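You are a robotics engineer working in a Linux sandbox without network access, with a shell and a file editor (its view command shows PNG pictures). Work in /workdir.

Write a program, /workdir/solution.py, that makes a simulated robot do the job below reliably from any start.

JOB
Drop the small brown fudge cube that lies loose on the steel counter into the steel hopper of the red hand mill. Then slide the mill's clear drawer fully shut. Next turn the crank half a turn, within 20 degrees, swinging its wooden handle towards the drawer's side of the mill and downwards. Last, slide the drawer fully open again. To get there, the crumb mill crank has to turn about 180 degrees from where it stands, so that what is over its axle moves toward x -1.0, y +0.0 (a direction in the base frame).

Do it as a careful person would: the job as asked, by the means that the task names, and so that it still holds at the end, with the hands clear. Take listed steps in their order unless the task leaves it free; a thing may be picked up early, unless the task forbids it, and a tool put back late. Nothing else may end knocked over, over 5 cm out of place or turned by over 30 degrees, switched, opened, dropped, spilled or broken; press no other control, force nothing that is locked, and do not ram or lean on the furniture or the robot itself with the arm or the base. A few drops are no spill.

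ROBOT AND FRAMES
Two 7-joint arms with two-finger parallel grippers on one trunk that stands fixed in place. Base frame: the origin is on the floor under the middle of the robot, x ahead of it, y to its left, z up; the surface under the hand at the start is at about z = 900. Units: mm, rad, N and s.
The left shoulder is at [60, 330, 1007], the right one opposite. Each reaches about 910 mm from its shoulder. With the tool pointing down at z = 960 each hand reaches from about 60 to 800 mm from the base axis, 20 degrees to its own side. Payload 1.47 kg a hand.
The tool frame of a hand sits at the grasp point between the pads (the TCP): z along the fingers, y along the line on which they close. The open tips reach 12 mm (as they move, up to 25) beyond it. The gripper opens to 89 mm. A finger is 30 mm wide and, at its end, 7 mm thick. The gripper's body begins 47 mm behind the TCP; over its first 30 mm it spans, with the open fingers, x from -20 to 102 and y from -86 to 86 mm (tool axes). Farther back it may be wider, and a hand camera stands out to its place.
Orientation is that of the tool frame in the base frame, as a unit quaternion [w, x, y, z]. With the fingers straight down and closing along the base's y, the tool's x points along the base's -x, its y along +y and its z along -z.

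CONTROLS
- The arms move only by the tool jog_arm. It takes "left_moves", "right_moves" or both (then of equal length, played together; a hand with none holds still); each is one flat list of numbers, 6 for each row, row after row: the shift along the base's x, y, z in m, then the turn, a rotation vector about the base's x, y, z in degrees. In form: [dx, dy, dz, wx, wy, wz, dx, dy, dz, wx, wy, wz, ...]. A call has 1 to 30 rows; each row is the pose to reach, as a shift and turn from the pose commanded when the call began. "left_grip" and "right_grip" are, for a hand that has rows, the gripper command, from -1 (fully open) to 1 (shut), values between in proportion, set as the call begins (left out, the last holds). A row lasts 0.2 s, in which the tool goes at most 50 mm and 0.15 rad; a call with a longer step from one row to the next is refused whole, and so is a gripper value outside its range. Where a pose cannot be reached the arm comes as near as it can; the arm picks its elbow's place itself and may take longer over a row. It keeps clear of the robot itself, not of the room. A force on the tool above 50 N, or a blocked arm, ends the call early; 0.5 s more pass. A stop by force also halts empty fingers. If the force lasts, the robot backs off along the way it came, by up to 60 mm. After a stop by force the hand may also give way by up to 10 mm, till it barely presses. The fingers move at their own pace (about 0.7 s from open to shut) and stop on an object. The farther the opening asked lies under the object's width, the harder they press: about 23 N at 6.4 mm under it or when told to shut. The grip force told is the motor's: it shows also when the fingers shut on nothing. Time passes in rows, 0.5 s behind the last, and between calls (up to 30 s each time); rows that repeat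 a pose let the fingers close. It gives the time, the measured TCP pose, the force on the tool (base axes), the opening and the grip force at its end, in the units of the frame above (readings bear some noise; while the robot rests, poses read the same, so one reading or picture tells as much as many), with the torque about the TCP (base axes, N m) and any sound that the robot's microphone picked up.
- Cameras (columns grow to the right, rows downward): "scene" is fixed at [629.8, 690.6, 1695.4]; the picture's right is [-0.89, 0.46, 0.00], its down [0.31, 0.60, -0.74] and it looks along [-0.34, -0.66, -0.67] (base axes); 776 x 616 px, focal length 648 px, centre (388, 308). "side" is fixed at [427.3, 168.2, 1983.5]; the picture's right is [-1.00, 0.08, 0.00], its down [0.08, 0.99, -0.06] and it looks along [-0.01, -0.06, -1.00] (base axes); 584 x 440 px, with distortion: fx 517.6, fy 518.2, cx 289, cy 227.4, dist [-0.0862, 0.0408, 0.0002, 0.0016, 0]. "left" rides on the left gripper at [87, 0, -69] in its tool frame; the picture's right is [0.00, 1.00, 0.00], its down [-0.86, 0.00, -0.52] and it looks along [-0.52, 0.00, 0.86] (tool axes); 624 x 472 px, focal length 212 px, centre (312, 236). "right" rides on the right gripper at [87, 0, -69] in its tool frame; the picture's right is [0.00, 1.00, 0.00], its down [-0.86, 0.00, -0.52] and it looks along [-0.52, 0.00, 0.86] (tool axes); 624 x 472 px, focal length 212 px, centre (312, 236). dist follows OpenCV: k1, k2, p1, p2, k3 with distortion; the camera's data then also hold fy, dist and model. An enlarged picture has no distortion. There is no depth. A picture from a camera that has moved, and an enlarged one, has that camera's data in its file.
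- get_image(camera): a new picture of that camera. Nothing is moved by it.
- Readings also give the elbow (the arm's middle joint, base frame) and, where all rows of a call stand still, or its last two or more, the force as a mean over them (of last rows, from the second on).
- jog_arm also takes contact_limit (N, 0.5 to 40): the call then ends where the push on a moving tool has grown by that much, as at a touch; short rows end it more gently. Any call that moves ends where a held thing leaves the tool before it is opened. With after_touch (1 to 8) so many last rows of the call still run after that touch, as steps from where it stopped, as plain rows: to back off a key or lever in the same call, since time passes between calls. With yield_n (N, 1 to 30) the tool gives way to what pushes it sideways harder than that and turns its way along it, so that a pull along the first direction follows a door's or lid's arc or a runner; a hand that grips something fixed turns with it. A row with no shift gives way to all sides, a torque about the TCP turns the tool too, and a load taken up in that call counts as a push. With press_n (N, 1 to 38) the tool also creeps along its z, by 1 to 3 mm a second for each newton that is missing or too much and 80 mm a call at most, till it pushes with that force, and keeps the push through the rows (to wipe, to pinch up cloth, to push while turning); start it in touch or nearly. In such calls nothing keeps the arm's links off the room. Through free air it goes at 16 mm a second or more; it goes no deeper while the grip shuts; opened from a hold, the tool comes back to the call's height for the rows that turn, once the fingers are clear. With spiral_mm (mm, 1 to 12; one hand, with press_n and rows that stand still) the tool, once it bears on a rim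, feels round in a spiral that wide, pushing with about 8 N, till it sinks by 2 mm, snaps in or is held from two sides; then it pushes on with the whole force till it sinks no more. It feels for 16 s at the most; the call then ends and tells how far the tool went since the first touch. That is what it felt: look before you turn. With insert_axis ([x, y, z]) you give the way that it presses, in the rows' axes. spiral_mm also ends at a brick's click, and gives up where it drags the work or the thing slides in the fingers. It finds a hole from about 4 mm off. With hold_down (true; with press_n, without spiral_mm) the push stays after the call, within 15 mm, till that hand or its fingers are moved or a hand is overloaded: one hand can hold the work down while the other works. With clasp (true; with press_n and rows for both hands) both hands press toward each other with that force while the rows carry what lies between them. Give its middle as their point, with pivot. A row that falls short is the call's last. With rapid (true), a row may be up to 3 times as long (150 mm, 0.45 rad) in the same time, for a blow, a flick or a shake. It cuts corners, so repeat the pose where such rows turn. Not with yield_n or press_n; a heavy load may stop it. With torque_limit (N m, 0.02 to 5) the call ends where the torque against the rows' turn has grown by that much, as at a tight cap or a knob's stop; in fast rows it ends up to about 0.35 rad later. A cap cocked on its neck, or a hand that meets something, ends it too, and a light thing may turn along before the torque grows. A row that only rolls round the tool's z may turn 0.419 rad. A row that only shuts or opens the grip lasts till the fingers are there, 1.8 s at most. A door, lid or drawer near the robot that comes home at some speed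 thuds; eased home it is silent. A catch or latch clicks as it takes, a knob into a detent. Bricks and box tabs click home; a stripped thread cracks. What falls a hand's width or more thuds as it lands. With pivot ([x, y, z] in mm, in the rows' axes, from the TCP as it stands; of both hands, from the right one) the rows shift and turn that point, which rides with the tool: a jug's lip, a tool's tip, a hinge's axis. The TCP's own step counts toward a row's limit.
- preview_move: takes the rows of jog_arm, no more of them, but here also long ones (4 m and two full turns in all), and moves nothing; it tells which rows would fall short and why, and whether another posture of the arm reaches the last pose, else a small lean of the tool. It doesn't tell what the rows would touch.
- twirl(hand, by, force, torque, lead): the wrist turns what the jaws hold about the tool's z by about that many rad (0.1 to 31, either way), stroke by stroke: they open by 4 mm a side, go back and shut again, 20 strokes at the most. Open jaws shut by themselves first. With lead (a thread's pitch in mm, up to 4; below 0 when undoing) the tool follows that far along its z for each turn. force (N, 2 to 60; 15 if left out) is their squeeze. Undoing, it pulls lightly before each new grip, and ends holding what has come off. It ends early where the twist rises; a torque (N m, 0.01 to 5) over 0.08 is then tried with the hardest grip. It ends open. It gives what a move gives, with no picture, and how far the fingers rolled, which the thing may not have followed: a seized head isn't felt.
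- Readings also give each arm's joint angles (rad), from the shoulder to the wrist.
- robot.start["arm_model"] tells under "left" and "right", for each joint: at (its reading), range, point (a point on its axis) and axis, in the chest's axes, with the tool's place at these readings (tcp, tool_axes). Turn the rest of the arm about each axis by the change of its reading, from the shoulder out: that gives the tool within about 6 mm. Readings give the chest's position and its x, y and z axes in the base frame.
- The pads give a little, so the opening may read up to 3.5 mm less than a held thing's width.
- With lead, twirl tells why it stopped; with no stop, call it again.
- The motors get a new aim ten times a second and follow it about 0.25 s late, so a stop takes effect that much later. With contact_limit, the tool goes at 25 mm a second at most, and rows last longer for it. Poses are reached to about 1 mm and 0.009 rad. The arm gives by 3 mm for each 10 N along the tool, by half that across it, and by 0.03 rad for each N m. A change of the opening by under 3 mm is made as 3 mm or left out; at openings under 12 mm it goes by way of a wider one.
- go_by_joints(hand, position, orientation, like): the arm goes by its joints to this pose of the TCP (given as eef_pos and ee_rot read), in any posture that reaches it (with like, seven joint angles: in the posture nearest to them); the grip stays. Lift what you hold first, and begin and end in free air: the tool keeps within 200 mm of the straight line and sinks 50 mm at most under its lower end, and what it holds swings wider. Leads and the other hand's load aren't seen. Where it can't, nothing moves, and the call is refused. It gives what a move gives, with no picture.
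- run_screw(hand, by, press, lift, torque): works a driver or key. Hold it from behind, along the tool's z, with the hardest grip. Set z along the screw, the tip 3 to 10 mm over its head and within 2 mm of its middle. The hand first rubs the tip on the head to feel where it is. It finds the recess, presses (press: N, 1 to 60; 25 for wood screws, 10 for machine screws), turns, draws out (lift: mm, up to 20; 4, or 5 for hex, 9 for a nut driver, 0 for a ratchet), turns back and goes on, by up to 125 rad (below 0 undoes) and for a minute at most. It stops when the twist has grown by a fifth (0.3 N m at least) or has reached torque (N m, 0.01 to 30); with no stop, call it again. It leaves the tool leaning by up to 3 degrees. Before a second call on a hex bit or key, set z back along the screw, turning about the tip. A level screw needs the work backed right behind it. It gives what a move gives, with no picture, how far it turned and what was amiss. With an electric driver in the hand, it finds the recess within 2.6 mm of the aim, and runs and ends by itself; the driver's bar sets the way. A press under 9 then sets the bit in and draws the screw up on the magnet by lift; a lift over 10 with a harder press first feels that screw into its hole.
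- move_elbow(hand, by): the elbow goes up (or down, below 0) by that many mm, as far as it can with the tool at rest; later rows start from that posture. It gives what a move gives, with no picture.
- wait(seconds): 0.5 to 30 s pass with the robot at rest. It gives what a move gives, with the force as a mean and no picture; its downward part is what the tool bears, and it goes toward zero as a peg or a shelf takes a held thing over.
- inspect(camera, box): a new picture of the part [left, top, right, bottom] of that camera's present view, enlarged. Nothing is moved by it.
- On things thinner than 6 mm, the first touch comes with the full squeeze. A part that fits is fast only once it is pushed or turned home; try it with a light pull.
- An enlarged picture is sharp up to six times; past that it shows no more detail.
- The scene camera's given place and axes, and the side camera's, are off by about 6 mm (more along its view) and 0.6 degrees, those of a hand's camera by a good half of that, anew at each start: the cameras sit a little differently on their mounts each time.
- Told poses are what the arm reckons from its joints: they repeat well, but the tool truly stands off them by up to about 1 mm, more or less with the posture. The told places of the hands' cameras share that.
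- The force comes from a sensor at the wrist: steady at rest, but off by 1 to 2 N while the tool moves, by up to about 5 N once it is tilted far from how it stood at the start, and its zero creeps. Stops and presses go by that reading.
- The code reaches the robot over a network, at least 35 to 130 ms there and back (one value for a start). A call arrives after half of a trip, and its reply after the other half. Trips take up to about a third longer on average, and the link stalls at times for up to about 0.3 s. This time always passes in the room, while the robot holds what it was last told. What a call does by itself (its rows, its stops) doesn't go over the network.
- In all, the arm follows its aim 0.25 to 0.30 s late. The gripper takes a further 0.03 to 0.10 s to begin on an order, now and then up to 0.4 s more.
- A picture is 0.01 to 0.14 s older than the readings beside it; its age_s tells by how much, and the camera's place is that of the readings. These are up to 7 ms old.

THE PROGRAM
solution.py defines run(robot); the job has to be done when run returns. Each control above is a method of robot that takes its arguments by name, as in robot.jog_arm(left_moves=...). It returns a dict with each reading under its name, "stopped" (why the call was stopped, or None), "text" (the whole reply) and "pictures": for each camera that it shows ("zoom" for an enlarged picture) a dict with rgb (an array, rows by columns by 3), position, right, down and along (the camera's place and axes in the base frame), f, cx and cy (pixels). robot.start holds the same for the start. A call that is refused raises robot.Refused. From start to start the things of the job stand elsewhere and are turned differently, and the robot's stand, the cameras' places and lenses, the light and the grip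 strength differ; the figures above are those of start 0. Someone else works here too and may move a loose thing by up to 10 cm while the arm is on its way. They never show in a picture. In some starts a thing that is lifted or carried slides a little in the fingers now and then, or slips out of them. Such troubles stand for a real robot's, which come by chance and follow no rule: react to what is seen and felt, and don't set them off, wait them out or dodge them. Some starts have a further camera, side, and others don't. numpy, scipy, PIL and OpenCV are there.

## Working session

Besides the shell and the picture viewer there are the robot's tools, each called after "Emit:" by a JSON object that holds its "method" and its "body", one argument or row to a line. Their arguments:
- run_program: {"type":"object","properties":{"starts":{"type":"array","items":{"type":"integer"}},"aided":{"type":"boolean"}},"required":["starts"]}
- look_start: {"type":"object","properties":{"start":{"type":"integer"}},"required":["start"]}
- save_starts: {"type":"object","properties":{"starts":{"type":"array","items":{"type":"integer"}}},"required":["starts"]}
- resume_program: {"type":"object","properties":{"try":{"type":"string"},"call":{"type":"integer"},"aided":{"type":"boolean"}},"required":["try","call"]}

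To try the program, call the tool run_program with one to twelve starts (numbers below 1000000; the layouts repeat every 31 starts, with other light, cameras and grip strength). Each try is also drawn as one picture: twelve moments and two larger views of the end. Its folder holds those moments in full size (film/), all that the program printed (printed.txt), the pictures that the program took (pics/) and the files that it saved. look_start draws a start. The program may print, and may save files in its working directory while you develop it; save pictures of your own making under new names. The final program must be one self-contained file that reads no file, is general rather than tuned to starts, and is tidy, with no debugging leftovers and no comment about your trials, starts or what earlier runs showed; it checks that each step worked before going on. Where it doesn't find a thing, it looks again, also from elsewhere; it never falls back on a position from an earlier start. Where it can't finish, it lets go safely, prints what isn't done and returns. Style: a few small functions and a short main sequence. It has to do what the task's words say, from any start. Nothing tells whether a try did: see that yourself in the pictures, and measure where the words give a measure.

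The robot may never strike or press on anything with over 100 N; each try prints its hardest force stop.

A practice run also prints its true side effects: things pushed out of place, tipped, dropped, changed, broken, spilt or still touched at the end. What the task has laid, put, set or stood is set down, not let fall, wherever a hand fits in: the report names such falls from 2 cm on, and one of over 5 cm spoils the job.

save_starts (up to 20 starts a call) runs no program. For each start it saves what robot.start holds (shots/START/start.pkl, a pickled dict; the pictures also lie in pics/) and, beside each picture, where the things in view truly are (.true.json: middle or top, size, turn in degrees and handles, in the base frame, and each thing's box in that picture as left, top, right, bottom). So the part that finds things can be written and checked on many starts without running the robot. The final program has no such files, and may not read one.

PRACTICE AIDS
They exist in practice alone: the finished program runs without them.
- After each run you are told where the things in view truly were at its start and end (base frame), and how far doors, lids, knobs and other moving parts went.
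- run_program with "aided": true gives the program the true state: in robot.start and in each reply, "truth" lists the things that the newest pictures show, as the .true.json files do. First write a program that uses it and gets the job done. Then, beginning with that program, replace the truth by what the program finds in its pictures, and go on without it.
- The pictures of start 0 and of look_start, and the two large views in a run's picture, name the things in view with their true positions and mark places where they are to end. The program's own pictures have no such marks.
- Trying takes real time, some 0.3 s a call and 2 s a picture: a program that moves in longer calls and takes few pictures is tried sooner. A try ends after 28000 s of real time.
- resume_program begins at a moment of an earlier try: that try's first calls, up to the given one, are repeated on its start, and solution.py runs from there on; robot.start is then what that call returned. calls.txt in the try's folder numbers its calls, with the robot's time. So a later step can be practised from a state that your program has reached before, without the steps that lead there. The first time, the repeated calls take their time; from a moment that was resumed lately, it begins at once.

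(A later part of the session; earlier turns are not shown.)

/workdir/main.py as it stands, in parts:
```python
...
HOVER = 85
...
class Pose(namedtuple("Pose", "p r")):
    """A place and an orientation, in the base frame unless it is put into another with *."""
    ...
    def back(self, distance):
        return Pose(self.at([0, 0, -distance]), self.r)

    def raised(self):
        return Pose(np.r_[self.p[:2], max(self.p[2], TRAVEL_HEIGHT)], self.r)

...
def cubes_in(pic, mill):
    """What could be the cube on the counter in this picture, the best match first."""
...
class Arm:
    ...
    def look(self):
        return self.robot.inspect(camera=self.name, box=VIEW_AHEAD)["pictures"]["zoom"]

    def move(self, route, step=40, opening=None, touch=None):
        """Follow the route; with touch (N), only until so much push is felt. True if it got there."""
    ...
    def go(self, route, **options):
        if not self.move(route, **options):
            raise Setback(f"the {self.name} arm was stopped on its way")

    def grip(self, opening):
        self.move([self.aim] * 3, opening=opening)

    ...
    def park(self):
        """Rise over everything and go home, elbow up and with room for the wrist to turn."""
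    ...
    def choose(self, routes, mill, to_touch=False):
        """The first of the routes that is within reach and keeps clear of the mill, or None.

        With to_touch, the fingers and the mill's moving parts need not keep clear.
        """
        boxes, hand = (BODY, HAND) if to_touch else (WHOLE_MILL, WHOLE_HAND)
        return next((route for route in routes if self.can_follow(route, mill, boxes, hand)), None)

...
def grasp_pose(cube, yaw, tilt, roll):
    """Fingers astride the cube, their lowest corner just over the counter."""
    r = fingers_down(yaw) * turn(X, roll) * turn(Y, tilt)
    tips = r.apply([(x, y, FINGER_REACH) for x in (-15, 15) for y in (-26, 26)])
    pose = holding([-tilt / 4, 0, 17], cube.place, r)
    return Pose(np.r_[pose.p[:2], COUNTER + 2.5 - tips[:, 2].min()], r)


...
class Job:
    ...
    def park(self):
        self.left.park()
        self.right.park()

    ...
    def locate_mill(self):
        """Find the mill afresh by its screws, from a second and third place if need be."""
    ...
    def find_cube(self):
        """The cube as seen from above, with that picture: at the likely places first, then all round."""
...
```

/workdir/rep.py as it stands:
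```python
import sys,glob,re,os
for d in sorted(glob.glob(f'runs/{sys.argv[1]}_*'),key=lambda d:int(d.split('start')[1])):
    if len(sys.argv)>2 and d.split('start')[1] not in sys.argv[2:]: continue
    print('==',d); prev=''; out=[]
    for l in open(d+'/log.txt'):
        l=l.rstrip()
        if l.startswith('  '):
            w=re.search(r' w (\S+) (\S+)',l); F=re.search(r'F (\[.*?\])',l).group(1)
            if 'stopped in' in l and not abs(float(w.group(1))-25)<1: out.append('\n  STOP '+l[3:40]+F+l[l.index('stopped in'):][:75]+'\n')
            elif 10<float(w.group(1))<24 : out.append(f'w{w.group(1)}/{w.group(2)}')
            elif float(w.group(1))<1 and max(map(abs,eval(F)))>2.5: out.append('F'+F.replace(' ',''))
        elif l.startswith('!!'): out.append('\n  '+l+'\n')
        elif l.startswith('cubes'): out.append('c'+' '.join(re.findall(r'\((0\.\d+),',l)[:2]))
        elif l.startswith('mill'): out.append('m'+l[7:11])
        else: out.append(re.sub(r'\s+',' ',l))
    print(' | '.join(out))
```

Emit:
{"method": "run_program", "body": {
  "starts": [31,36,37,39,46,48,49,33,35,41,43,38]
}}

```text
start 31: the program ran to its end; ended at 124 s after 52 calls; force stops 0; side effects: none; picture: runs/014_start31/film.png
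truly, at the start (base frame, mm): fudge piece middle [360.0, 363.0, 908.0], turned 171.0 degrees; crumb mill hopper top [530.0, 120.0, 1065.0], turned -90.0 degrees; crumb mill drawer middle [426.0, 120.0, 939.0], slid to 90.0 (shut 0.0, open 90.0); crumb mill crank middle [530.0, 107.0, 1036.0], turned to 0.0 degrees (shut 0.0, open 360.0); juice beaker middle [428.0, -250.0, 937.0], turned -180.0 degrees; citrus press lever middle [665.0, -440.0, 1280.0], turned to 80.0 degrees (shut 80.0, open 0.0); citrus press middle [590.0, -440.0, 1007.0], turned -90.0 degrees
truly, at the end (base frame, mm): fudge piece middle [516.0, 135.0, 1070.0], turned 180.0 degrees; crumb mill hopper top [530.0, 120.0, 1065.0], turned -90.0 degrees; crumb mill drawer middle [426.0, 120.0, 939.0], slid to 89.9 (shut 0.0, open 90.0); crumb mill crank middle [530.0, 107.0, 1024.0], turned to 176.1 degrees (shut 0.0, open 360.0); citrus press lever middle [665.0, -440.0, 1280.0], turned to 80.0 degrees (shut 80.0, open 0.0); juice beaker middle [428.0, -250.0, 937.0], turned -180.0 degrees; induction plate heat dial middle [489.0, 440.0, 937.0], turned to 210.0 degrees (shut 210.0, open 0.0); crumb mill middle [530.0, 120.0, 1017.0], turned -90.0 degrees
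truly, parts that move: crumb mill drawer slides from 0 (shut) to 90 (open) mm: 90 at the start, -0 to 90 on the way, 89.9 at the end; crumb mill crank turns from 0 (shut) to 360 (open) degrees: 0 at the start, 0 to 176.1 on the way, 176.1 at the end; citrus press lever turns from 80 (shut) to 0 (open) degrees: 80 at the start, 80 to 80 on the way, 80 at the end; induction plate heat dial turns from 210 (shut) to 0 (open) degrees: 210 at the start, 210 to 210 on the way, 210 at the end; sugar cupboard door turns from 0 (shut) to 110 (open) degrees: 0 at the start, 0 to 0 on the way, 0 at the end
Done.

start 36: the program ran to its end; ended at 123 s after 52 calls; force stops 0; side effects: none; picture: runs/014_start36/film.png
truly, at the start (base frame, mm): fudge piece middle [726.0, 283.0, 908.0], turned -24.0 degrees; crumb mill hopper top [580.0, 120.0, 1065.0], turned -90.0 degrees; crumb mill drawer middle [476.0, 120.0, 939.0], slid to 90.0 (shut 0.0, open 90.0); crumb mill crank middle [580.0, 107.0, 1036.0], turned to 0.0 degrees (shut 0.0, open 360.0)
truly, at the end (base frame, mm): fudge piece middle [557.0, 121.0, 1069.0], turned 0.0 degrees; crumb mill hopper top [580.0, 120.0, 1065.0], turned -90.0 degrees; crumb mill drawer middle [477.0, 120.0, 939.0], slid to 89.8 (shut 0.0, open 90.0); crumb mill crank middle [580.0, 107.0, 1024.0], turned to 184.8 degrees (shut 0.0, open 360.0); juice beaker middle [478.0, -250.0, 937.0], turned -180.0 degrees; citrus press lever middle [715.0, -440.0, 1280.0], turned to 80.0 degrees (shut 80.0, open 0.0); induction plate heat dial middle [539.0, 440.0, 937.0], turned to 210.0 degrees (shut 210.0, open 0.0)
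truly, parts that move: crumb mill drawer slides from 0 (shut) to 90 (open) mm: 90 at the start, -0 to 90 on the way, 89.8 at the end; crumb mill crank turns from 0 (shut) to 360 (open) degrees: 0 at the start, 0 to 184.8 on the way, 184.8 at the end; induction plate heat dial turns from 210 (shut) to 0 (open) degrees: 210 at the start, 210 to 210 on the way, 210 at the end; citrus press lever turns from 80 (shut) to 0 (open) degrees: 80 at the start, 80 to 80 on the way, 80 at the end; whisk drawer slides from 0 (shut) to 595 (open) mm: 0 at the start, 0 to 0 on the way, 0 at the end
Done.

start 37: the program ran to its end; ended at 130 s after 54 calls; force stops 0; side effects: none; picture: runs/014_start37/film.png
truly, at the start (base frame, mm): fudge piece middle [390.0, 505.0, 908.0], turned -137.0 degrees; crumb mill hopper top [580.0, 120.0, 1065.0], turned -90.0 degrees; crumb mill drawer middle [476.0, 120.0, 939.0], slid to 90.0 (shut 0.0, open 90.0); crumb mill crank middle [580.0, 107.0, 1036.0], turned to 0.0 degrees (shut 0.0, open 360.0); juice beaker middle [478.0, -250.0, 937.0], turned -180.0 degrees; citrus press lever middle [715.0, -440.0, 1280.0], turned to 80.0 degrees (shut 80.0, open 0.0)
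truly, at the end (base frame, mm): fudge piece middle [557.0, 119.0, 1069.0], turned 180.0 degrees; crumb mill hopper top [580.0, 120.0, 1065.0], turned -90.0 degrees; crumb mill drawer middle [476.0, 120.0, 939.0], slid to 90.0 (shut 0.0, open 90.0); crumb mill crank middle [580.0, 107.0, 1024.0], turned to 180.2 degrees (shut 0.0, open 360.0); juice beaker middle [478.0, -250.0, 937.0], turned -180.0 degrees; citrus press lever middle [715.0, -440.0, 1280.0], turned to 80.0 degrees (shut 80.0, open 0.0); induction plate heat dial middle [539.0, 440.0, 937.0], turned to 210.0 degrees (shut 210.0, open 0.0)
truly, parts that move: crumb mill drawer slides from 0 (shut) to 90 (open) mm: 90 at the start, -0 to 90 on the way, 90 at the end; crumb mill crank turns from 0 (shut) to 360 (open) degrees: 0 at the start, 0 to 180.2 on the way, 180.2 at the end; citrus press lever turns from 80 (shut) to 0 (open) degrees: 80 at the start, 80 to 80 on the way, 80 at the end; induction plate heat dial turns from 210 (shut) to 0 (open) degrees: 210 at the start, 210 to 210 on the way, 210 at the end; whisk drawer slides from 0 (shut) to 595 (open) mm: 0 at the start, 0 to 0 on the way, 0 at the end
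Done.

start 39: the program ran to its end; ended at 123 s after 52 calls; force stops 0; side effects: none; picture: runs/014_start39/film.png
truly, at the start (base frame, mm): fudge piece middle [438.0, 277.0, 908.0], turned -72.0 degrees; crumb mill hopper top [580.0, 120.0, 1065.0], turned -90.0 degrees; crumb mill drawer middle [476.0, 120.0, 939.0], slid to 90.0 (shut 0.0, open 90.0); crumb mill crank middle [580.0, 106.0, 1036.0], turned to 0.0 degrees (shut 0.0, open 360.0)
truly, at the end (base frame, mm): fudge piece middle [561.0, 123.0, 1070.0], turned -51.0 degrees; crumb mill hopper top [580.0, 120.0, 1065.0], turned -90.0 degrees; crumb mill drawer middle [476.0, 120.0, 939.0], slid to 90.0 (shut 0.0, open 90.0); crumb mill crank middle [580.0, 106.0, 1024.0], turned to 177.9 degrees (shut 0.0, open 360.0); juice beaker middle [478.0, -250.0, 937.0], turned 180.0 degrees; citrus press lever middle [715.0, -440.0, 1280.0], turned to 80.0 degrees (shut 80.0, open 0.0); induction plate heat dial middle [539.0, 440.0, 937.0], turned to 210.0 degrees (shut 210.0, open 0.0)
truly, parts that move: crumb mill drawer slides from 0 (shut) to 90 (open) mm: 90 at the start, -0 to 90 on the way, 90 at the end; crumb mill crank turns from 0 (shut) to 360 (open) degrees: 0 at the start, 0 to 177.9 on the way, 177.9 at the end; induction plate heat dial turns from 210 (shut) to 0 (open) degrees: 210 at the start, 210 to 210 on the way, 210 at the end; citrus press lever turns from 80 (shut) to 0 (open) degrees: 80 at the start, 80 to 80 on the way, 80 at the end; sugar cupboard door turns from 0 (shut) to 110 (open) degrees: 0 at the start, 0 to 0 on the way, 0 at the end; whisk drawer slides from 0 (shut) to 595 (open) mm: 0 at the start, 0 to 0 on the way, 0 at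 the end
Done.

start 46: the program ran to its end; ended at 162 s after 80 calls; force stops 0; side effects: none; picture: runs/014_start46/film.png
truly, at the start (base frame, mm): fudge piece middle [459.0, 238.0, 908.0], turned 80.0 degrees; crumb mill hopper top [580.0, 120.0, 1065.0], turned -90.0 degrees; crumb mill drawer middle [476.0, 120.0, 939.0], slid to 90.0 (shut 0.0, open 90.0); crumb mill crank middle [580.0, 106.0, 1036.0], turned to 0.0 degrees (shut 0.0, open 360.0)
truly, at the end (base frame, mm): fudge piece middle [557.0, 133.0, 1069.0], turned 90.0 degrees; crumb mill hopper top [580.0, 120.0, 1065.0], turned -90.0 degrees; crumb mill drawer middle [476.0, 120.0, 939.0], slid to 90.0 (shut 0.0, open 90.0); crumb mill crank middle [581.0, 106.0, 1024.0], turned to 186.2 degrees (shut 0.0, open 360.0); juice beaker middle [478.0, -250.0, 937.0], turned 180.0 degrees; citrus press lever middle [715.0, -440.0, 1280.0], turned to 80.0 degrees (shut 80.0, open 0.0); induction plate heat dial middle [539.0, 440.0, 937.0], turned to 210.0 degrees (shut 210.0, open 0.0)
truly, parts that move: crumb mill drawer slides from 0 (shut) to 90 (open) mm: 90 at the start, -0 to 90 on the way, 90 at the end; crumb mill crank turns from 0 (shut) to 360 (open) degrees: 0 at the start, 0 to 186.2 on the way, 186.2 at the end; induction plate heat dial turns from 210 (shut) to 0 (open) degrees: 210 at the start, 210 to 210 on the way, 210 at the end; citrus press lever turns from 80 (shut) to 0 (open) degrees: 80 at the start, 80 to 80 on the way, 80 at the end; sugar cupboard door turns from 0 (shut) to 110 (open) degrees: 0 at the start, 0 to 0 on the way, 0 at the end; whisk drawer slides from 0 (shut) to 595 (open) mm: 0 at the start, 0 to 0 on the way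, 0 at the end
feed_hopper: the fingers missed the cube
Done.

start 48: the program ran to its end; ended at 213 s after 106 calls; force stops 0; side effects: none; picture: runs/014_start48/film.png
truly, at the start (base frame, mm): fudge piece middle [628.0, 218.0, 908.0], turned -138.0 degrees; crumb mill hopper top [530.0, 70.0, 1065.0], turned -90.0 degrees; crumb mill drawer middle [426.0, 70.0, 939.0], slid to 90.0 (shut 0.0, open 90.0); crumb mill crank middle [530.0, 56.0, 1036.0], turned to 0.0 degrees (shut 0.0, open 360.0); crumb mill middle [530.0, 70.0, 1017.0], turned -90.0 degrees
truly, at the end (base frame, mm): fudge piece middle [546.0, 80.0, 1073.0], turned -75.0 degrees; crumb mill hopper top [530.0, 70.0, 1065.0], turned -90.0 degrees; crumb mill drawer middle [426.0, 70.0, 939.0], slid to 90.0 (shut 0.0, open 90.0); crumb mill crank middle [530.0, 56.0, 1024.0], turned to 175.9 degrees (shut 0.0, open 360.0); juice beaker middle [428.0, -300.0, 937.0], turned 180.0 degrees; citrus press lever middle [665.0, -490.0, 1280.0], turned to 80.0 degrees (shut 80.0, open 0.0); induction plate heat dial middle [489.0, 390.0, 937.0], turned to 210.0 degrees (shut 210.0, open 0.0)
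truly, parts that move: crumb mill drawer slides from 0 (shut) to 90 (open) mm: 90 at the start, -0 to 90 on the way, 90 at the end; crumb mill crank turns from 0 (shut) to 360 (open) degrees: 0 at the start, 0 to 175.9 on the way, 175.9 at the end; induction plate heat dial turns from 210 (shut) to 0 (open) degrees: 210 at the start, 210 to 210 on the way, 210 at the end; citrus press lever turns from 80 (shut) to 0 (open) degrees: 80 at the start, 80 to 80 on the way, 80 at the end; whisk drawer slides from 0 (shut) to 595 (open) mm: 0 at the start, 0 to 0 on the way, 0 at the end
feed_hopper: the fingers missed the cube
feed_hopper: the left arm was stopped on its way
Done.

start 49: the program ran to its end; ended at 145 s after 69 calls; force stops 0; side effects: none; picture: runs/014_start49/film.png
truly, at the start (base frame, mm): fudge piece middle [539.0, 178.0, 908.0], turned -16.0 degrees; crumb mill hopper top [530.0, 20.0, 1065.0], turned -90.0 degrees; crumb mill drawer middle [426.0, 20.0, 939.0], slid to 90.0 (shut 0.0, open 90.0); crumb mill crank middle [530.0, 6.0, 1036.0], turned to 0.0 degrees (shut 0.0, open 360.0); crumb mill middle [530.0, 20.0, 1017.0], turned -90.0 degrees
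truly, at the end (base frame, mm): fudge piece middle [553.0, -6.0, 1071.0], turned -90.0 degrees; crumb mill hopper top [530.0, 20.0, 1065.0], turned -90.0 degrees; crumb mill drawer middle [426.0, 20.0, 939.0], slid to 90.0 (shut 0.0, open 90.0); crumb mill crank middle [530.0, 6.0, 1024.0], turned to 179.2 degrees (shut 0.0, open 360.0); juice beaker middle [428.0, -350.0, 937.0], turned 180.0 degrees; induction plate heat dial middle [489.0, 340.0, 937.0], turned to 210.0 degrees (shut 210.0, open 0.0); citrus press lever middle [665.0, -540.0, 1280.0], turned to 80.0 degrees (shut 80.0, open 0.0)
truly, parts that move: crumb mill drawer slides from 0 (shut) to 90 (open) mm: 90 at the start, -0 to 90 on the way, 90 at the end; crumb mill crank turns from 0 (shut) to 360 (open) degrees: 0 at the start, 0 to 179.2 on the way, 179.2 at the end; induction plate heat dial turns from 210 (shut) to 0 (open) degrees: 210 at the start, 210 to 210 on the way, 210 at the end; citrus press lever turns from 80 (shut) to 0 (open) degrees: 80 at the start, 80 to 80 on the way, 80 at the end; whisk drawer slides from 0 (shut) to 595 (open) mm: 0 at the start, 0 to 0 on the way, 0 at the end
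feed_hopper: the left arm was stopped on its way
Done.

start 33: the program ran to its end; ended at 169 s after 80 calls; force stops 0; side effects: none; picture: runs/014_start33/film.png
truly, at the start (base frame, mm): fudge piece middle [507.0, 70.0, 908.0], turned 50.0 degrees; crumb mill hopper top [480.0, -80.0, 1065.0], turned -90.0 degrees; crumb mill drawer middle [376.0, -80.0, 939.0], slid to 90.0 (shut 0.0, open 90.0); crumb mill crank middle [480.0, -94.0, 1036.0], turned to 0.0 degrees (shut 0.0, open 360.0); induction plate heat dial middle [439.0, 240.0, 937.0], turned to 210.0 degrees (shut 210.0, open 0.0); induction plate middle [615.0, 320.0, 932.0], turned -90.0 degrees; crumb mill middle [480.0, -80.0, 1017.0], turned -90.0 degrees
truly, at the end (base frame, mm): fudge piece middle [457.0, -99.0, 1069.0], turned 90.0 degrees; crumb mill hopper top [480.0, -80.0, 1065.0], turned -90.0 degrees; crumb mill drawer middle [376.0, -80.0, 939.0], slid to 90.0 (shut 0.0, open 90.0); crumb mill crank middle [480.0, -94.0, 1024.0], turned to 176.3 degrees (shut 0.0, open 360.0); juice beaker middle [378.0, -450.0, 937.0], turned 180.0 degrees; induction plate heat dial middle [439.0, 240.0, 937.0], turned to 210.0 degrees (shut 210.0, open 0.0); crumb mill middle [480.0, -80.0, 1017.0], turned -90.0 degrees; citrus press lever middle [615.0, -640.0, 1280.0], turned to 80.0 degrees (shut 80.0, open 0.0)
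truly, parts that move: crumb mill drawer slides from 0 (shut) to 90 (open) mm: 90 at the start, -0 to 90 on the way, 90 at the end; crumb mill crank turns from 0 (shut) to 360 (open) degrees: 0 at the start, 0 to 176.3 on the way, 176.3 at the end; induction plate heat dial turns from 210 (shut) to 0 (open) degrees: 210 at the start, 210 to 210 on the way, 210 at the end; citrus press lever turns from 80 (shut) to 0 (open) degrees: 80 at the start, 80 to 80 on the way, 80 at the end; whisk drawer slides from 0 (shut) to 595 (open) mm: 0 at the start, 0 to 0 on the way, 0 at the end
feed_hopper: the fingers missed the cube
Done.

start 35: the program ran to its end; ended at 176 s after 84 calls; force stops 0; side effects: none; picture: runs/014_start35/film.png
truly, at the start (base frame, mm): fudge piece middle [492.0, 460.0, 908.0], turned 126.0 degrees; crumb mill hopper top [580.0, 120.0, 1065.0], turned -90.0 degrees; crumb mill drawer middle [476.0, 120.0, 939.0], slid to 90.0 (shut 0.0, open 90.0); crumb mill crank middle [580.0, 107.0, 1036.0], turned to 0.0 degrees (shut 0.0, open 360.0)
truly, at the end (base frame, mm): fudge piece middle [566.0, 110.0, 1070.0], turned 90.0 degrees; crumb mill hopper top [580.0, 120.0, 1065.0], turned -90.0 degrees; crumb mill drawer middle [476.0, 120.0, 939.0], slid to 90.0 (shut 0.0, open 90.0); crumb mill crank middle [579.0, 107.0, 1024.0], turned to 174.1 degrees (shut 0.0, open 360.0); juice beaker middle [478.0, -250.0, 937.0], turned -180.0 degrees; citrus press lever middle [715.0, -440.0, 1280.0], turned to 80.0 degrees (shut 80.0, open 0.0); induction plate heat dial middle [539.0, 440.0, 937.0], turned to 210.0 degrees (shut 210.0, open 0.0)
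truly, parts that move: crumb mill drawer slides from 0 (shut) to 90 (open) mm: 90 at the start, -0 to 90 on the way, 90 at the end; crumb mill crank turns from 0 (shut) to 360 (open) degrees: 0 at the start, 0 to 174.1 on the way, 174.1 at the end; induction plate heat dial turns from 210 (shut) to 0 (open) degrees: 210 at the start, 210 to 210 on the way, 210 at the end; citrus press lever turns from 80 (shut) to 0 (open) degrees: 80 at the start, 80 to 80 on the way, 80 at the end; kettle switch turns from 0 (shut) to 14 (open) degrees: 0 at the start, 0 to 0 on the way, 0 at the end; whisk drawer slides from 0 (shut) to 595 (open) mm: 0 at the start, 0 to 0 on the way, 0 at the end
feed_hopper: the fingers missed the cube
Done.

start 41: the program ran to its end; ended at 137 s after 55 calls; force stops 0; side effects: none; picture: runs/014_start41/film.png
truly, at the start (base frame, mm): fudge piece middle [495.0, 504.0, 908.0], turned 117.0 degrees; crumb mill hopper top [580.0, 120.0, 1065.0], turned -90.0 degrees; crumb mill drawer middle [476.0, 120.0, 939.0], slid to 90.0 (shut 0.0, open 90.0); crumb mill crank middle [580.0, 107.0, 1036.0], turned to 0.0 degrees (shut 0.0, open 360.0); juice beaker middle [478.0, -250.0, 937.0], turned -180.0 degrees; citrus press lever middle [715.0, -440.0, 1280.0], turned to 80.0 degrees (shut 80.0, open 0.0)
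truly, at the end (base frame, mm): fudge piece middle [556.0, 113.0, 1071.0], turned 89.0 degrees; crumb mill hopper top [580.0, 120.0, 1065.0], turned -90.0 degrees; crumb mill drawer middle [476.0, 120.0, 939.0], slid to 89.9 (shut 0.0, open 90.0); crumb mill crank middle [580.0, 107.0, 1024.0], turned to 177.3 degrees (shut 0.0, open 360.0); juice beaker middle [478.0, -250.0, 937.0], turned -180.0 degrees; citrus press lever middle [715.0, -440.0, 1280.0], turned to 80.0 degrees (shut 80.0, open 0.0); induction plate heat dial middle [539.0, 440.0, 937.0], turned to 210.0 degrees (shut 210.0, open 0.0)
truly, parts that move: crumb mill drawer slides from 0 (shut) to 90 (open) mm: 90 at the start, -0 to 90 on the way, 89.9 at the end; crumb mill crank turns from 0 (shut) to 360 (open) degrees: 0 at the start, 0 to 177.3 on the way, 177.3 at the end; citrus press lever turns from 80 (shut) to 0 (open) degrees: 80 at the start, 80 to 80 on the way, 80 at the end; induction plate heat dial turns from 210 (shut) to 0 (open) degrees: 210 at the start, 210 to 210 on the way, 210 at the end; whisk drawer slides from 0 (shut) to 595 (open) mm: 0 at the start, 0 to 0 on the way, 0 at the end
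Done.

start 43: the program ran to its end; ended at 131 s after 56 calls; force stops 0; side effects: none; picture: runs/014_start43/film.png
truly, at the start (base frame, mm): fudge piece middle [584.0, 161.0, 908.0], turned -51.0 degrees; crumb mill hopper top [580.0, 20.0, 1065.0], turned -90.0 degrees; crumb mill drawer middle [476.0, 20.0, 939.0], slid to 90.0 (shut 0.0, open 90.0); crumb mill crank middle [580.0, 6.0, 1036.0], turned to 0.0 degrees (shut 0.0, open 360.0); crumb mill middle [580.0, 20.0, 1017.0], turned -90.0 degrees
truly, at the end (base frame, mm): fudge piece middle [557.0, 24.0, 1069.0], turned -90.0 degrees; crumb mill hopper top [580.0, 20.0, 1065.0], turned -90.0 degrees; crumb mill drawer middle [476.0, 20.0, 939.0], slid to 90.0 (shut 0.0, open 90.0); crumb mill crank middle [580.0, 6.0, 1024.0], turned to 181.3 degrees (shut 0.0, open 360.0); juice beaker middle [478.0, -350.0, 937.0], turned 180.0 degrees; induction plate heat dial middle [539.0, 340.0, 937.0], turned to 210.0 degrees (shut 210.0, open 0.0)
truly, parts that move: crumb mill drawer slides from 0 (shut) to 90 (open) mm: 90 at the start, -0 to 90 on the way, 90 at the end; crumb mill crank turns from 0 (shut) to 360 (open) degrees: 0 at the start, 0 to 181.3 on the way, 181.3 at the end; induction plate heat dial turns from 210 (shut) to 0 (open) degrees: 210 at the start, 210 to 210 on the way, 210 at the end; citrus press lever turns from 80 (shut) to 0 (open) degrees: 80 at the start, 80 to 80 on the way, 80 at the end; whisk drawer slides from 0 (shut) to 595 (open) mm: 0 at the start, 0 to 0 on the way, 0 at the end
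Done.

start 38: the program ran to its end; ended at 161 s after 76 calls; force stops 0; side effects: none; picture: runs/014_start38/film.png
truly, at the start (base frame, mm): fudge piece middle [735.0, -100.0, 908.0], turned 87.0 degrees; crumb mill hopper top [730.0, -230.0, 1065.0], turned -90.0 degrees; crumb mill drawer middle [626.0, -230.0, 939.0], slid to 90.0 (shut 0.0, open 90.0); crumb mill crank middle [730.0, -243.0, 1036.0], turned to 0.0 degrees (shut 0.0, open 360.0)
truly, at the end (base frame, mm): fudge piece middle [709.0, -226.0, 1073.0], turned 131.0 degrees; crumb mill hopper top [730.0, -230.0, 1065.0], turned -90.0 degrees; crumb mill drawer middle [626.0, -230.0, 939.0], slid to 90.0 (shut 0.0, open 90.0); crumb mill crank middle [730.0, -243.0, 1024.0], turned to 182.0 degrees (shut 0.0, open 360.0)
truly, parts that move: crumb mill drawer slides from 0 (shut) to 90 (open) mm: 90 at the start, -0 to 90 on the way, 90 at the end; crumb mill crank turns from 0 (shut) to 360 (open) degrees: 0 at the start, 0 to 182 on the way, 182 at the end; induction plate heat dial turns from 210 (shut) to 0 (open) degrees: 210 at the start, 210 to 210 on the way, 210 at the end; citrus press lever turns from 80 (shut) to 0 (open) degrees: 80 at the start, 80 to 80 on the way, 80 at the end; whisk drawer slides from 0 (shut) to 595 (open) mm: 0 at the start, 0 to 0 on the way, 0 at the end
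feed_hopper: the fingers missed the cube
Done.
```

```bash
cd /workdir && python rep.py 014 | cut -c1-900
```

```text
== runs/014_start31
m0.36 | c0.85 0.22 | c0.49 | c0.82 0.66 | c0.9 | grasp left [362.6 359.4 926.5] [-0. 0. -1.] [ 0.98 -0.17 -0. ] | c0.91 | carry [ 525.3 128.5 1110. ] [-0. 0. -1.] [ 0.92 -0.4 -0. ] | w21.7/3.3 | w21.7/3.4 | w21.7/3.1 | hopper 747 | m0.36 | drawer miss 4.7 True | m0.36 | crank 0.84 -4 | crank 0.82 178 | m0.36 | drawer miss -0.7 True
== runs/014_start33
m0.34 | c0.92 0.55 | c0.76 0.73 | c0.58 0.28 | c0.95 0.45 | grasp left [508.6 68.4 926.5] [-0. -0. -1.] [ 0.67 0.74 -0. ] | c0.93 | carry [ 472.8 -77.8 1119.4] [ 0.18 -0.18 -0.97] [ 0.95 -0.23 0.22] | w20.0/0.1 | w19.2/0.1 | w19.2/0.0 | w14.0/0.1 | w20.0/0.1 | w13.2/0.0 | w19.2/0.0 | w13.2/0.1 | w19.2/0.0 | 
  !! feed_hopper: the fingers missed the cube
 | w19.2/0.1 | w19.2/0.1 | m0.37 | hopper 61 | c0.92 0.45 | c0.68 | c0.69 0.66 | w19.2/0.1 | c0.94 0.46 | grasp left [420.4 107.8 926.5] [ 0. 0. -1.] [-0.44 -0.9 -0. ] | c0.95 | carry [ 472.9 -77.9 1119.4] [ 0.18 -0.18 -0.97] [ 0.24 -0.94 0.22] | w21.6/3.4 | w21.6/3.0 | w21.6/3.0 | hopper 813 | m0.35 | drawer miss 4.6 True | m0.37 | crank 0.82 -4 | F[1.5,0.5,2.9] | F[1.4,0.5,2.7] | F[2.6,0.3,5.0] | F[-1.7,0.7,3.2] | F[1.9,0.1,2.9] | F[1.6,0.2,3.2] | crank 0.83 178 | m0.37 | drawer miss 0.4 True
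== runs/014_start35
m0.33 | c0.87 0.78 | c0.68 0.57 | c0.83 0.76 | c0.93 | grasp left [492.5 460.7 928.7] [ 0.14 0.1 -0.98] [-0.8 -0.58 -0.17] | c0.86 | carry [ 576.5 124.2 1110. ] [ 0. 0. -1.] [-0.79 -0.62 -0. ] | w20.5/0.1 | w19.4/0.0 | w18.4/0.1 | w14.4/0.0 | w20.5/0.0 | w13.7/0.0 | w19.4/0.1 | w12.2/0.0 | w18.4/0.1 | 
  !! feed_hopper: the fingers missed the cube
 | w18.4/0.1 | w18.4/0.1 | m0.34 | w18.4/0.1 | hopper 25 | c0.88 0.35 | c0.57 0.35 | c | w18.4/0.1 | c0.94 | grasp left [494.1 553.2 930.2] [ 0.23 0.25 -0.94] [-0.63 -0.7 -0.34] | c0.8 | carry [ 576.4 124. 1110. ] [ 0. 0. -1.] [-0.79 -0.62 -0. ] | w20.5/2.4 | w20.5/3.6 | w20.5/3.7 | w20.5/3.8 | hopper 525 | m0.35 | drawer miss 3.3 True | m0.34 | crank 0.83 -6 | F[-2.6,-0.1,1.5] | crank 0.84 178 | m0.35 | drawer miss -0.2 True
== runs/014_start36
m0.31 | c0.92 0.33 | c0.5 0.46 | c0.66 0.63 | c0.93 0.31 | grasp left [721.1 286. 926.5] [-0. 0. -1.] [ 0.93 -0.37 -0. ] | c0.93 0.19 | carry [ 575. 119.9 1110. ] [-0. 0. -1.] [ 0.93 -0.38 -0. ] | w21.6/2.8 | w21.6/2.7 | w21.6/2.7 | hopper 702 | m0.35 | drawer miss 6.1 True | m0.33 | crank 0.85 2 | F[1.5,-0.8,3.0] | F[-3.1,-1.0,0.6] | crank 0.84 184 | m0.35 | drawer miss 1.7 True
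== runs/014_start37
m0.31 | c0.88 0.74 | c | c0.73 0.59 | c0.93 | grasp left [393.1 507.1 926.5] [ 0. 0. -1.] [-0.72 -0.69 -0. ] | c0.92 | carry [ 577.7 123.7 1110. ] [ 0. 0. -1.] [-0.79 -0.62 -0. ] | w21.5/2.2 | w21.1/4.6 | w21.1/3.9 | w21.1/4.8 | hopper 855 | m0.33 | drawer miss 3.2 True | m0.34 | crank 0.84 -2 | F[-3.0,-0.1,0.3] | crank 0.78 182 | m0.35 | drawer miss 2.0 True
== runs/014_start38
m0.34 | c0.9 0.64 | c0.45 | c0.57 0.47 | c0.93 0.69 | grasp right [730.7 -94.1 937.4] [ 0.33 -0.33 -0.88] [0.94 0.08 0.32] | c0.93 | carry [ 716.1 -230.5 1117.5] [ 0.49 0.07 -0.87] [0.86 0.13 0.5 ] | w20.0/0.4 | w20.0/0.3 | w19.2/1.1 | w14.3/0.4 | w20.3/0.0 | w13.5/0.7 | w19.5/0.3 | w13.3/1.2 | w19.2/0.1 | 
  !! feed_hopper: the fingers missed the cube
 | w19.2/0.0 | w19.2/0.2 | w19.2/0.1 | m0.34 | w19.2/0.2 | hopper 2 | c0.91 0.66 | c | c0.63 0.62 | w19.2/0.2 | c0.93 0.72 | grasp right [ 729.9 -101.5 937.4] [ 0.36 -0.3 -0.88] [0.93 0.18 0.32] | c0.95 | carry [ 716.6 -230.6 1117.5] [ 0.49 0.07 -0.87] [0.86 0.13 0.5 ] | w22.9/5.9 | w22.9/6.1 | w22.9/4.9 | hopper 667 | m0.35 | drawer miss 4.5 True | m0.36 | crank 0.8 0 | F[4.0,0.5,1.3] | F[-1.0,-0.5,3.5] | crank 0.79 182 | m0.34 | drawer miss 0.1 True
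== runs/014_start39
m0.32 | c0.86 0.61 | c0.72 0.56 | c0.67 0.67 | c0.92 | grasp left [438.4 283. 926.5] [ 0. 0. -1.] [-0.96 -0.28 -0. ] | c0.9 | carry [ 574.1 118.9 1119.4] [ 0.24 -0.1 -0.97] [-0.78 -0.62 -0.13] | w21.7/3.4 | w21.7/3.7 | w21.7/3.5 | hopper 576 | m0.36 | drawer miss 1.5 True | m0.35 | crank 0.8 -2 | crank 0.74 178 | m0.36 | drawer miss -0.1 True
== runs/014_start41
m0.36 | c0.9 0.52 | c0.56 | c0.74 0.59 | c0.94 | grasp left [496. 507.4 926.5] [-0. -0. -1.] [ 0.91 0.41 -0. ] | c0.78 | carry [ 578.2 122. 1110. ] [-0. -0. -1.] [ 0.99 0.14 -0. ] | 
  STOP l 29.8 [495.6 507.5 926.8] F [0.1, 0.[0.1, 0.2, 0.0]stopped in row 3 (left hand): the held thing left the tool; the commanded p
 | w20.9/3.6 | w20.9/4.0 | w20.9/3.9 | hopper 564 | m0.36 | drawer miss 0.8 True | m0.36 | crank 0.86 -2 | F[-3.2,0.7,0.5] | crank 0.78 180 | m0.36 | drawer miss -1.5 True
== runs/014_start43
m0.34 | c0.93 0.39 | c0.57 0.55 | c0.63 0.61 | c0.93 0.2 | grasp left [586.6 160.6 926.5] [-0. -0. -1.] [ 0.77 0.64 -0. ] | c0.92 | carry [ 575.1 20.6 1119.4] [ 0.22 -0.13 -0.97] [ 0.97 -0. 0.22] | 
  STOP l 28.2 [583.3 159.  926.7] F [-0.2, -[-0.2, -0.1, 0.2]stopped in row 3 (left hand): the held thing left the tool; the commanded p
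 | w20.4/2.3 | w20.4/4.1 | w20.4/4.3 | w20.4/4.2 | hopper 562 | m0.35 | drawer miss 0.8 True | m0.35 | crank 0.86 0 | F[1.8,-0.4,4.5] | crank 0.81 182 | m0.35 | drawer miss 0.8 True
== runs/014_start46
m0.32 | c0.9 0.41 | c0.6 0.36 | c0.75 0.5 | c0.94 | grasp left [455.9 235.9 928.7] [-0.03 -0.17 -0.98] [-0.17 -0.97 0.17] | c0.92 | carry [ 573.2 118.1 1119.4] [ 0.24 -0.1 -0.97] [-0.78 -0.62 -0.13] | w19.5/0.1 | w19.5/0.1 | w18.8/0.0 | w13.5/0.1 | w19.5/0.0 | w13.5/0.1 | w19.5/0.1 | w12.8/0.0 | w18.8/0.1 | 
  !! feed_hopper: the fingers missed the cube
 | w18.8/0.0 | w18.8/0.1 | m0.34 | w18.8/0.1 | hopper 5 | c0.9 0.42 | c0.41 0.28 | c0.31 | w18.8/0.0 | c0.93 | grasp left [504.8 271.8 928.7] [ 0.17 -0.01 -0.98] [ 0.98 -0.03 0.17] | c0.91 | carry [ 576.6 117.4 1110. ] [-0. 0. -1.] [ 0.61 -0.79 -0. ] | w21.5/3.6 | w21.2/3.8 | w21.2/3.4 | hopper 731 | m0.35 | drawer miss 3.6 True | m0.34 | crank 0.83 4 | crank 0.82 184 | m0.34 | drawer miss 0.8 True
== runs/014_start48
m0.32 | c0.91 0.53 | c0.55 0.54 | c0.78 0.7 | c0.93 0.18 | grasp left [628.3 214. 926.5] [-0. 0. -1.] [ 0.69 -0.72 -0. ] | c0.93 0.29 | carry [ 528.2 71.4 1110. ] [-0. 0. -1.] [ 0.52 -0.86 -0. ] | w20.0/0.1 | w19.2/0.0 | w19.2/0.1 | w14.0/0.0 | w20.0/0.1 | w13.2/0.1 | w19.2/0.1 | w13.2/0.1 | w19.2/0.0 | 
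  !! feed_hopper: the fingers missed the cube
 | w19.2/0.1 | w19.2/0.1 | m0.35 | w19.2/0.1 | hopper 1 | c0.91 0.51 | c0.74 0.68 | c | w19.2/0.1 | c0.94 0.43 | grasp left [638.6 143.2 938. ] [-0.03 -0.58 -0.81] [ 0.63 0.62 -0.47] | c0.87 0.62 | carry [ 528.6 71.8 1110. ] [-0. -0. -1.] [ 0.48 0.88 -0. ] | w20.0/0.8 | w20.0/1.3 | w19.2/1.2 | w16.0/3.5 | 
  STOP l 81.8 [646.8 175.8 976.9] F [-0.3, -[-0.3, -0.8, -0.2]stopped in row 3 (left hand): the held thing left the tool; the commanded p
 | 
  !! feed_hopper: the left arm was stopped on its way
 | w15.3/0.0 | w15.3/0.0 | m0.35 | w15.3/0.0 | hopper 0 | c0.89 0.52 | c0.71 0.65 | c | w15.3/0.0 | c0.93 0.42 | grasp left [651. 137.1 930.5] [-0.28 -0.58 -0.77] [-0.34 -0.69 0.64] | c0.89 0.4 | carry [ 528.8 71.1 1110. ] [ 0. 0. -1.] [-0.48 -0.88 -0. ] | w21.6/2.2 | w21.1/4.1 | w21.1/3.4 | w21.1/4.5 | hopper 780 | m0.35 | drawer miss 1.2 True | m0.34 | crank 0.85 -4 | F[-2.7,0.7,0.5] | crank 0.85 178 | m0.34 | drawer miss -0.4 True
== runs/014_start49
m0.32 | c0.87 0.66 | c0.55 0.54 | c0.73 0.72 | c0.94 0.28 | grasp left [538.4 177.8 926.5] [-0. 0. -1.] [ 0.97 -0.24 -0. ] | c0.92 | carry [ 525.5 17.9 1119.4] [ 0.22 -0.14 -0.97] [ 0.97 -0.05 0.22] | w21.7/4.2 | 
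  STOP l 27.5 [ 518.7  183.6 1185.6] F [-0.1[-0.1, -0.8, -0.3]stopped in row 13 (left hand): the held thing left the tool; the commanded 
 | 
  !! feed_hopper: the left arm was stopped on its way
 | w19.6/0.0 | m0.34 | w19.6/0.0 | hopper 3 | c0.85 0.68 | c0.49 0.49 | c0.3 | w19.6/0.0 | c0.94 0.46 | grasp left [530.7 163.5 930.7] [ 0.02 -0.17 -0.98] [-0.99 -0.1 -0. ] | c0.86 | carry [ 526.2 18.2 1119.4] [ 0.22 -0.14 -0.97] [ 0.42 -0.88 0.22] | w21.3/4.1 | w21.3/4.0 | w21.3/3.7 | hopper 594 | m0.32 | drawer miss 0.5 True | m0.33 | crank 0.82 0 | F[1.0,-1.0,3.6] | crank 0.78 180 | m0.33 | drawer miss -0.2 True
```

View /workdir/runs/014_start48/film.png

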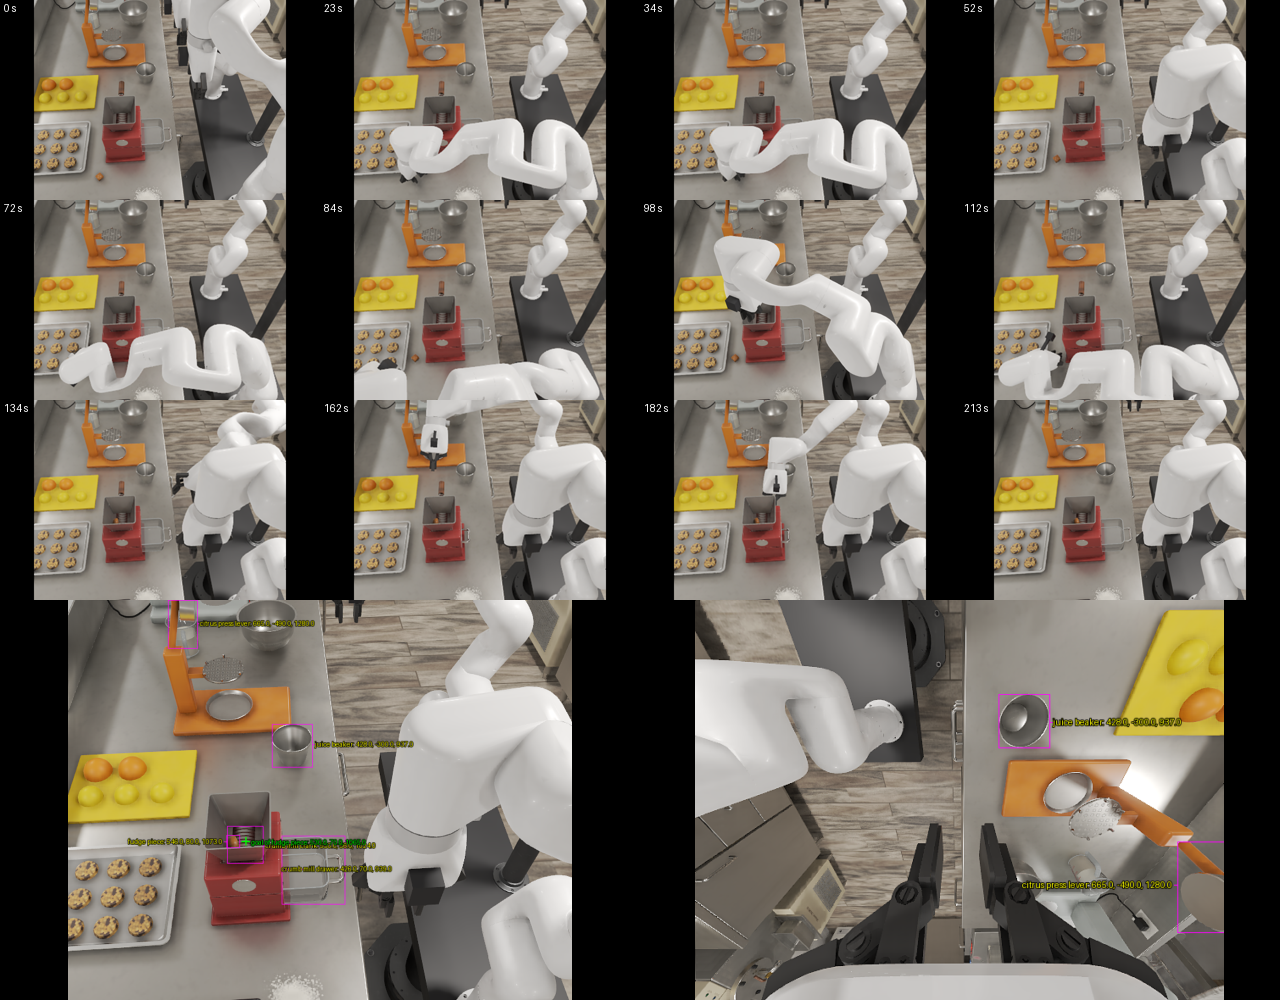

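```bash
cd /workdir && cat > exp1.py <<'E'

def run(robot):
    job = Job(robot); job.park(); mill = job.locate_mill()
    for skew, tilt, roll in ((20,0,0),(30,0,0),(40,0,0),(10,0,0),(0,0,20)):
        cube, pic = job.find_cube()
        arm = job.left
        routes = []
        for q in range(4):
            g = grasp_pose(cube, cube.yaw + 90*q + skew, tilt, roll)
            routes.append([arm.pose.raised(), g.back(HOVER).raised(), g.back(HOVER), g])
        routes.sort(key=lambda r: (r[-1].r * arm.pose.r.inv()).magnitude())
        *appr, g = arm.choose(routes, mill)
        arm.go(appr, opening=38)
        seen = cubes_in(arm.look(), mill)[0]
        g = Pose(g.p + (seen.place - cube.place)*[1,1,0], g.r)
        print("skew", skew, "roll", roll, "yaw", cube.yaw, seen.yaw, arm.move([g], step=5, touch=5))
        for o in np.arange(30, 17, -1.0):
            arm.grip(o); print("  ", o, arm.width, arm.squeeze, end=";")
            if arm.squeeze > 7: break
            arm.grip(o+5)
        print()
        if roll:
            arm.grip(0); print("hard", arm.width, arm.squeeze); robot.wait(seconds=3)
        arm.grip(38); arm.go([g.back(HOVER)]); job.park()
E
cat main.py exp1.py > solution.py
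```

```text
(no output)
```

Emit:
{"method": "run_program", "body": {
  "starts": [0,6]
}}

```text
start 0: the program ran to its end; ended at 221 s after 157 calls; force stops 0; side effects: none; picture: runs/015_start0/film.png
truly, at the start (base frame, mm): fudge piece middle [360.0, 363.0, 908.0], turned 171.0 degrees; crumb mill hopper top [530.0, 120.0, 1065.0], turned -90.0 degrees; crumb mill drawer middle [426.0, 120.0, 939.0], slid to 90.0 (shut 0.0, open 90.0); crumb mill crank middle [530.0, 107.0, 1036.0], turned to 0.0 degrees (shut 0.0, open 360.0); crumb mill middle [530.0, 120.0, 1017.0], turned -90.0 degrees
truly, at the end (base frame, mm): fudge piece middle [373.0, 371.0, 908.0], turned -157.0 degrees; crumb mill hopper top [530.0, 120.0, 1065.0], turned -90.0 degrees; crumb mill drawer middle [426.0, 120.0, 939.0], slid to 90.0 (shut 0.0, open 90.0); crumb mill crank middle [530.0, 107.0, 1036.0], turned to 0.0 degrees (shut 0.0, open 360.0); citrus press lever middle [665.0, -440.0, 1280.0], turned to 80.0 degrees (shut 80.0, open 0.0); juice beaker middle [428.0, -250.0, 937.0], turned -180.0 degrees; induction plate heat dial middle [489.0, 440.0, 937.0], turned to 210.0 degrees (shut 210.0, open 0.0); crumb mill middle [530.0, 120.0, 1017.0], turned -90.0 degrees
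truly, parts that move: crumb mill drawer slides from 0 (shut) to 90 (open) mm: 90 at the start, 90 to 90 on the way, 90 at the end; crumb mill crank turns from 0 (shut) to 360 (open) degrees: 0 at the start, 0 to 0 on the way, 0 at the end; induction plate heat dial turns from 210 (shut) to 0 (open) degrees: 210 at the start, 210 to 210 on the way, 210 at the end; citrus press lever turns from 80 (shut) to 0 (open) degrees: 80 at the start, 80 to 80 on the way, 80 at the end; sugar cupboard door turns from 0 (shut) to 110 (open) degrees: 0 at the start, 0 to 0 on the way, 0 at the end
skew 20 roll 0 yaw 80 172 True
   30.0 29.5 0.1;   29.0 28.8 0.2;   28.0 27.6 0.0;   27.0 27.2 0.6;   26.0 25.6 0.1;   25.0 24.8 0.0;   24.0 23.7 0.1;   23.0 22.8 0.0;   22.0 22.0 0.9;   21.0 21.6 0.9;   20.0 21.6 3.5;   19.0 21.1 6.1;   18.0 20.9 9.1;
skew 30 roll 0 yaw 12 8 True
   30.0 30.0 1.2;   29.0 29.5 1.4;   28.0 29.5 3.2;   27.0 29.3 5.2;   26.0 28.8 8.3;
skew 40 roll 0 yaw 12 8 True
   30.0 30.8 1.6;   29.0 30.4 3.1;   28.0 30.0 4.0;   27.0 29.5 7.9;
skew 10 roll 0 yaw 12 12 True
   30.0 30.0 0.0;   29.0 28.8 0.0;   28.0 28.0 0.2;   27.0 26.7 0.1;   26.0 26.0 0.0;   25.0 24.8 0.1;   24.0 23.9 0.0;   23.0 22.8 0.1;   22.0 22.0 0.0;   21.0 21.6 1.4;   20.0 21.6 3.3;   19.0 21.1 6.2;   18.0 20.9 8.3;
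skew 0 roll 20 yaw 24 20 True
   30.0 29.5 0.1;   29.0 28.4 0.0;   28.0 27.6 0.0;   27.0 26.5 0.0;   26.0 25.6 0.0;   25.0 24.4 0.0;   24.0 23.7 0.3;   23.0 23.2 1.5;   22.0 22.8 0.6;   21.0 21.1 0.3;   20.0 18.8 2.5;   19.0 19.2 0.7;   18.0 17.2 3.0;
hard 0.0 17.1

start 6: the program ran to its end; ended at 225 s after 156 calls; force stops 0; side effects: none; picture: runs/015_start6/film.png
truly, at the start (base frame, mm): fudge piece middle [390.0, 505.0, 908.0], turned -137.0 degrees; crumb mill hopper top [580.0, 120.0, 1065.0], turned -90.0 degrees; crumb mill drawer middle [476.0, 120.0, 939.0], slid to 90.0 (shut 0.0, open 90.0); crumb mill crank middle [580.0, 107.0, 1036.0], turned to 0.0 degrees (shut 0.0, open 360.0); juice beaker middle [478.0, -250.0, 937.0], turned -180.0 degrees; citrus press lever middle [715.0, -440.0, 1280.0], turned to 80.0 degrees (shut 80.0, open 0.0)
truly, at the end (base frame, mm): fudge piece middle [429.0, 459.0, 908.0], turned -131.0 degrees; crumb mill hopper top [580.0, 120.0, 1065.0], turned -90.0 degrees; crumb mill drawer middle [476.0, 120.0, 939.0], slid to 90.0 (shut 0.0, open 90.0); crumb mill crank middle [580.0, 107.0, 1036.0], turned to 0.0 degrees (shut 0.0, open 360.0); juice beaker middle [478.0, -250.0, 937.0], turned -180.0 degrees; citrus press lever middle [715.0, -440.0, 1280.0], turned to 80.0 degrees (shut 80.0, open 0.0); induction plate heat dial middle [539.0, 440.0, 937.0], turned to 210.0 degrees (shut 210.0, open 0.0)
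truly, parts that move: crumb mill drawer slides from 0 (shut) to 90 (open) mm: 90 at the start, 90 to 90 on the way, 90 at the end; crumb mill crank turns from 0 (shut) to 360 (open) degrees: 0 at the start, 0 to 0 on the way, 0 at the end; citrus press lever turns from 80 (shut) to 0 (open) degrees: 80 at the start, 80 to 80 on the way, 80 at the end; induction plate heat dial turns from 210 (shut) to 0 (open) degrees: 210 at the start, 210 to 210 on the way, 210 at the end; sugar cupboard door turns from 0 (shut) to 110 (open) degrees: 0 at the start, 0 to 0 on the way, 0 at the end
skew 20 roll 0 yaw 44 40 True
   30.0 30.0 0.1;   29.0 29.2 0.0;   28.0 27.9 0.0;   27.0 27.3 0.1;   26.0 26.0 0.1;   25.0 25.2 0.1;   24.0 23.9 0.0;   23.0 23.1 0.0;   22.0 22.1 0.0;   21.0 21.2 0.2;   20.0 19.9 0.1;   19.0 19.1 0.0;   18.0 18.1 0.0;
skew 30 roll 0 yaw 40 40 True
   30.0 30.0 0.1;   29.0 29.6 0.8;   28.0 29.2 3.1;   27.0 29.2 4.4;   26.0 28.8 7.6;
skew 40 roll 0 yaw 40 40 True
   30.0 30.4 1.2;   29.0 30.4 2.1;   28.0 29.6 4.3;   27.0 29.2 8.1;
skew 10 roll 0 yaw 40 36 True
   30.0 29.6 0.0;   29.0 28.8 0.0;   28.0 27.5 0.1;   27.0 26.9 0.0;   26.0 25.6 0.1;   25.0 24.8 0.0;   24.0 23.5 0.1;   23.0 22.9 0.1;   22.0 22.1 1.2;   21.0 21.6 1.3;   20.0 21.2 4.1;   19.0 21.2 7.2;
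skew 0 roll 20 yaw 52 52 True
   30.0 29.6 0.0;   29.0 28.3 0.0;   28.0 27.5 0.1;   27.0 26.5 0.0;   26.0 25.6 0.0;   25.0 24.4 0.1;   24.0 23.5 0.1;   23.0 23.1 1.3;   22.0 22.1 0.7;   21.0 20.8 0.2;   20.0 19.9 0.7;   19.0 19.1 0.3;   18.0 18.5 0.7;
hard 0.0 23.3
```

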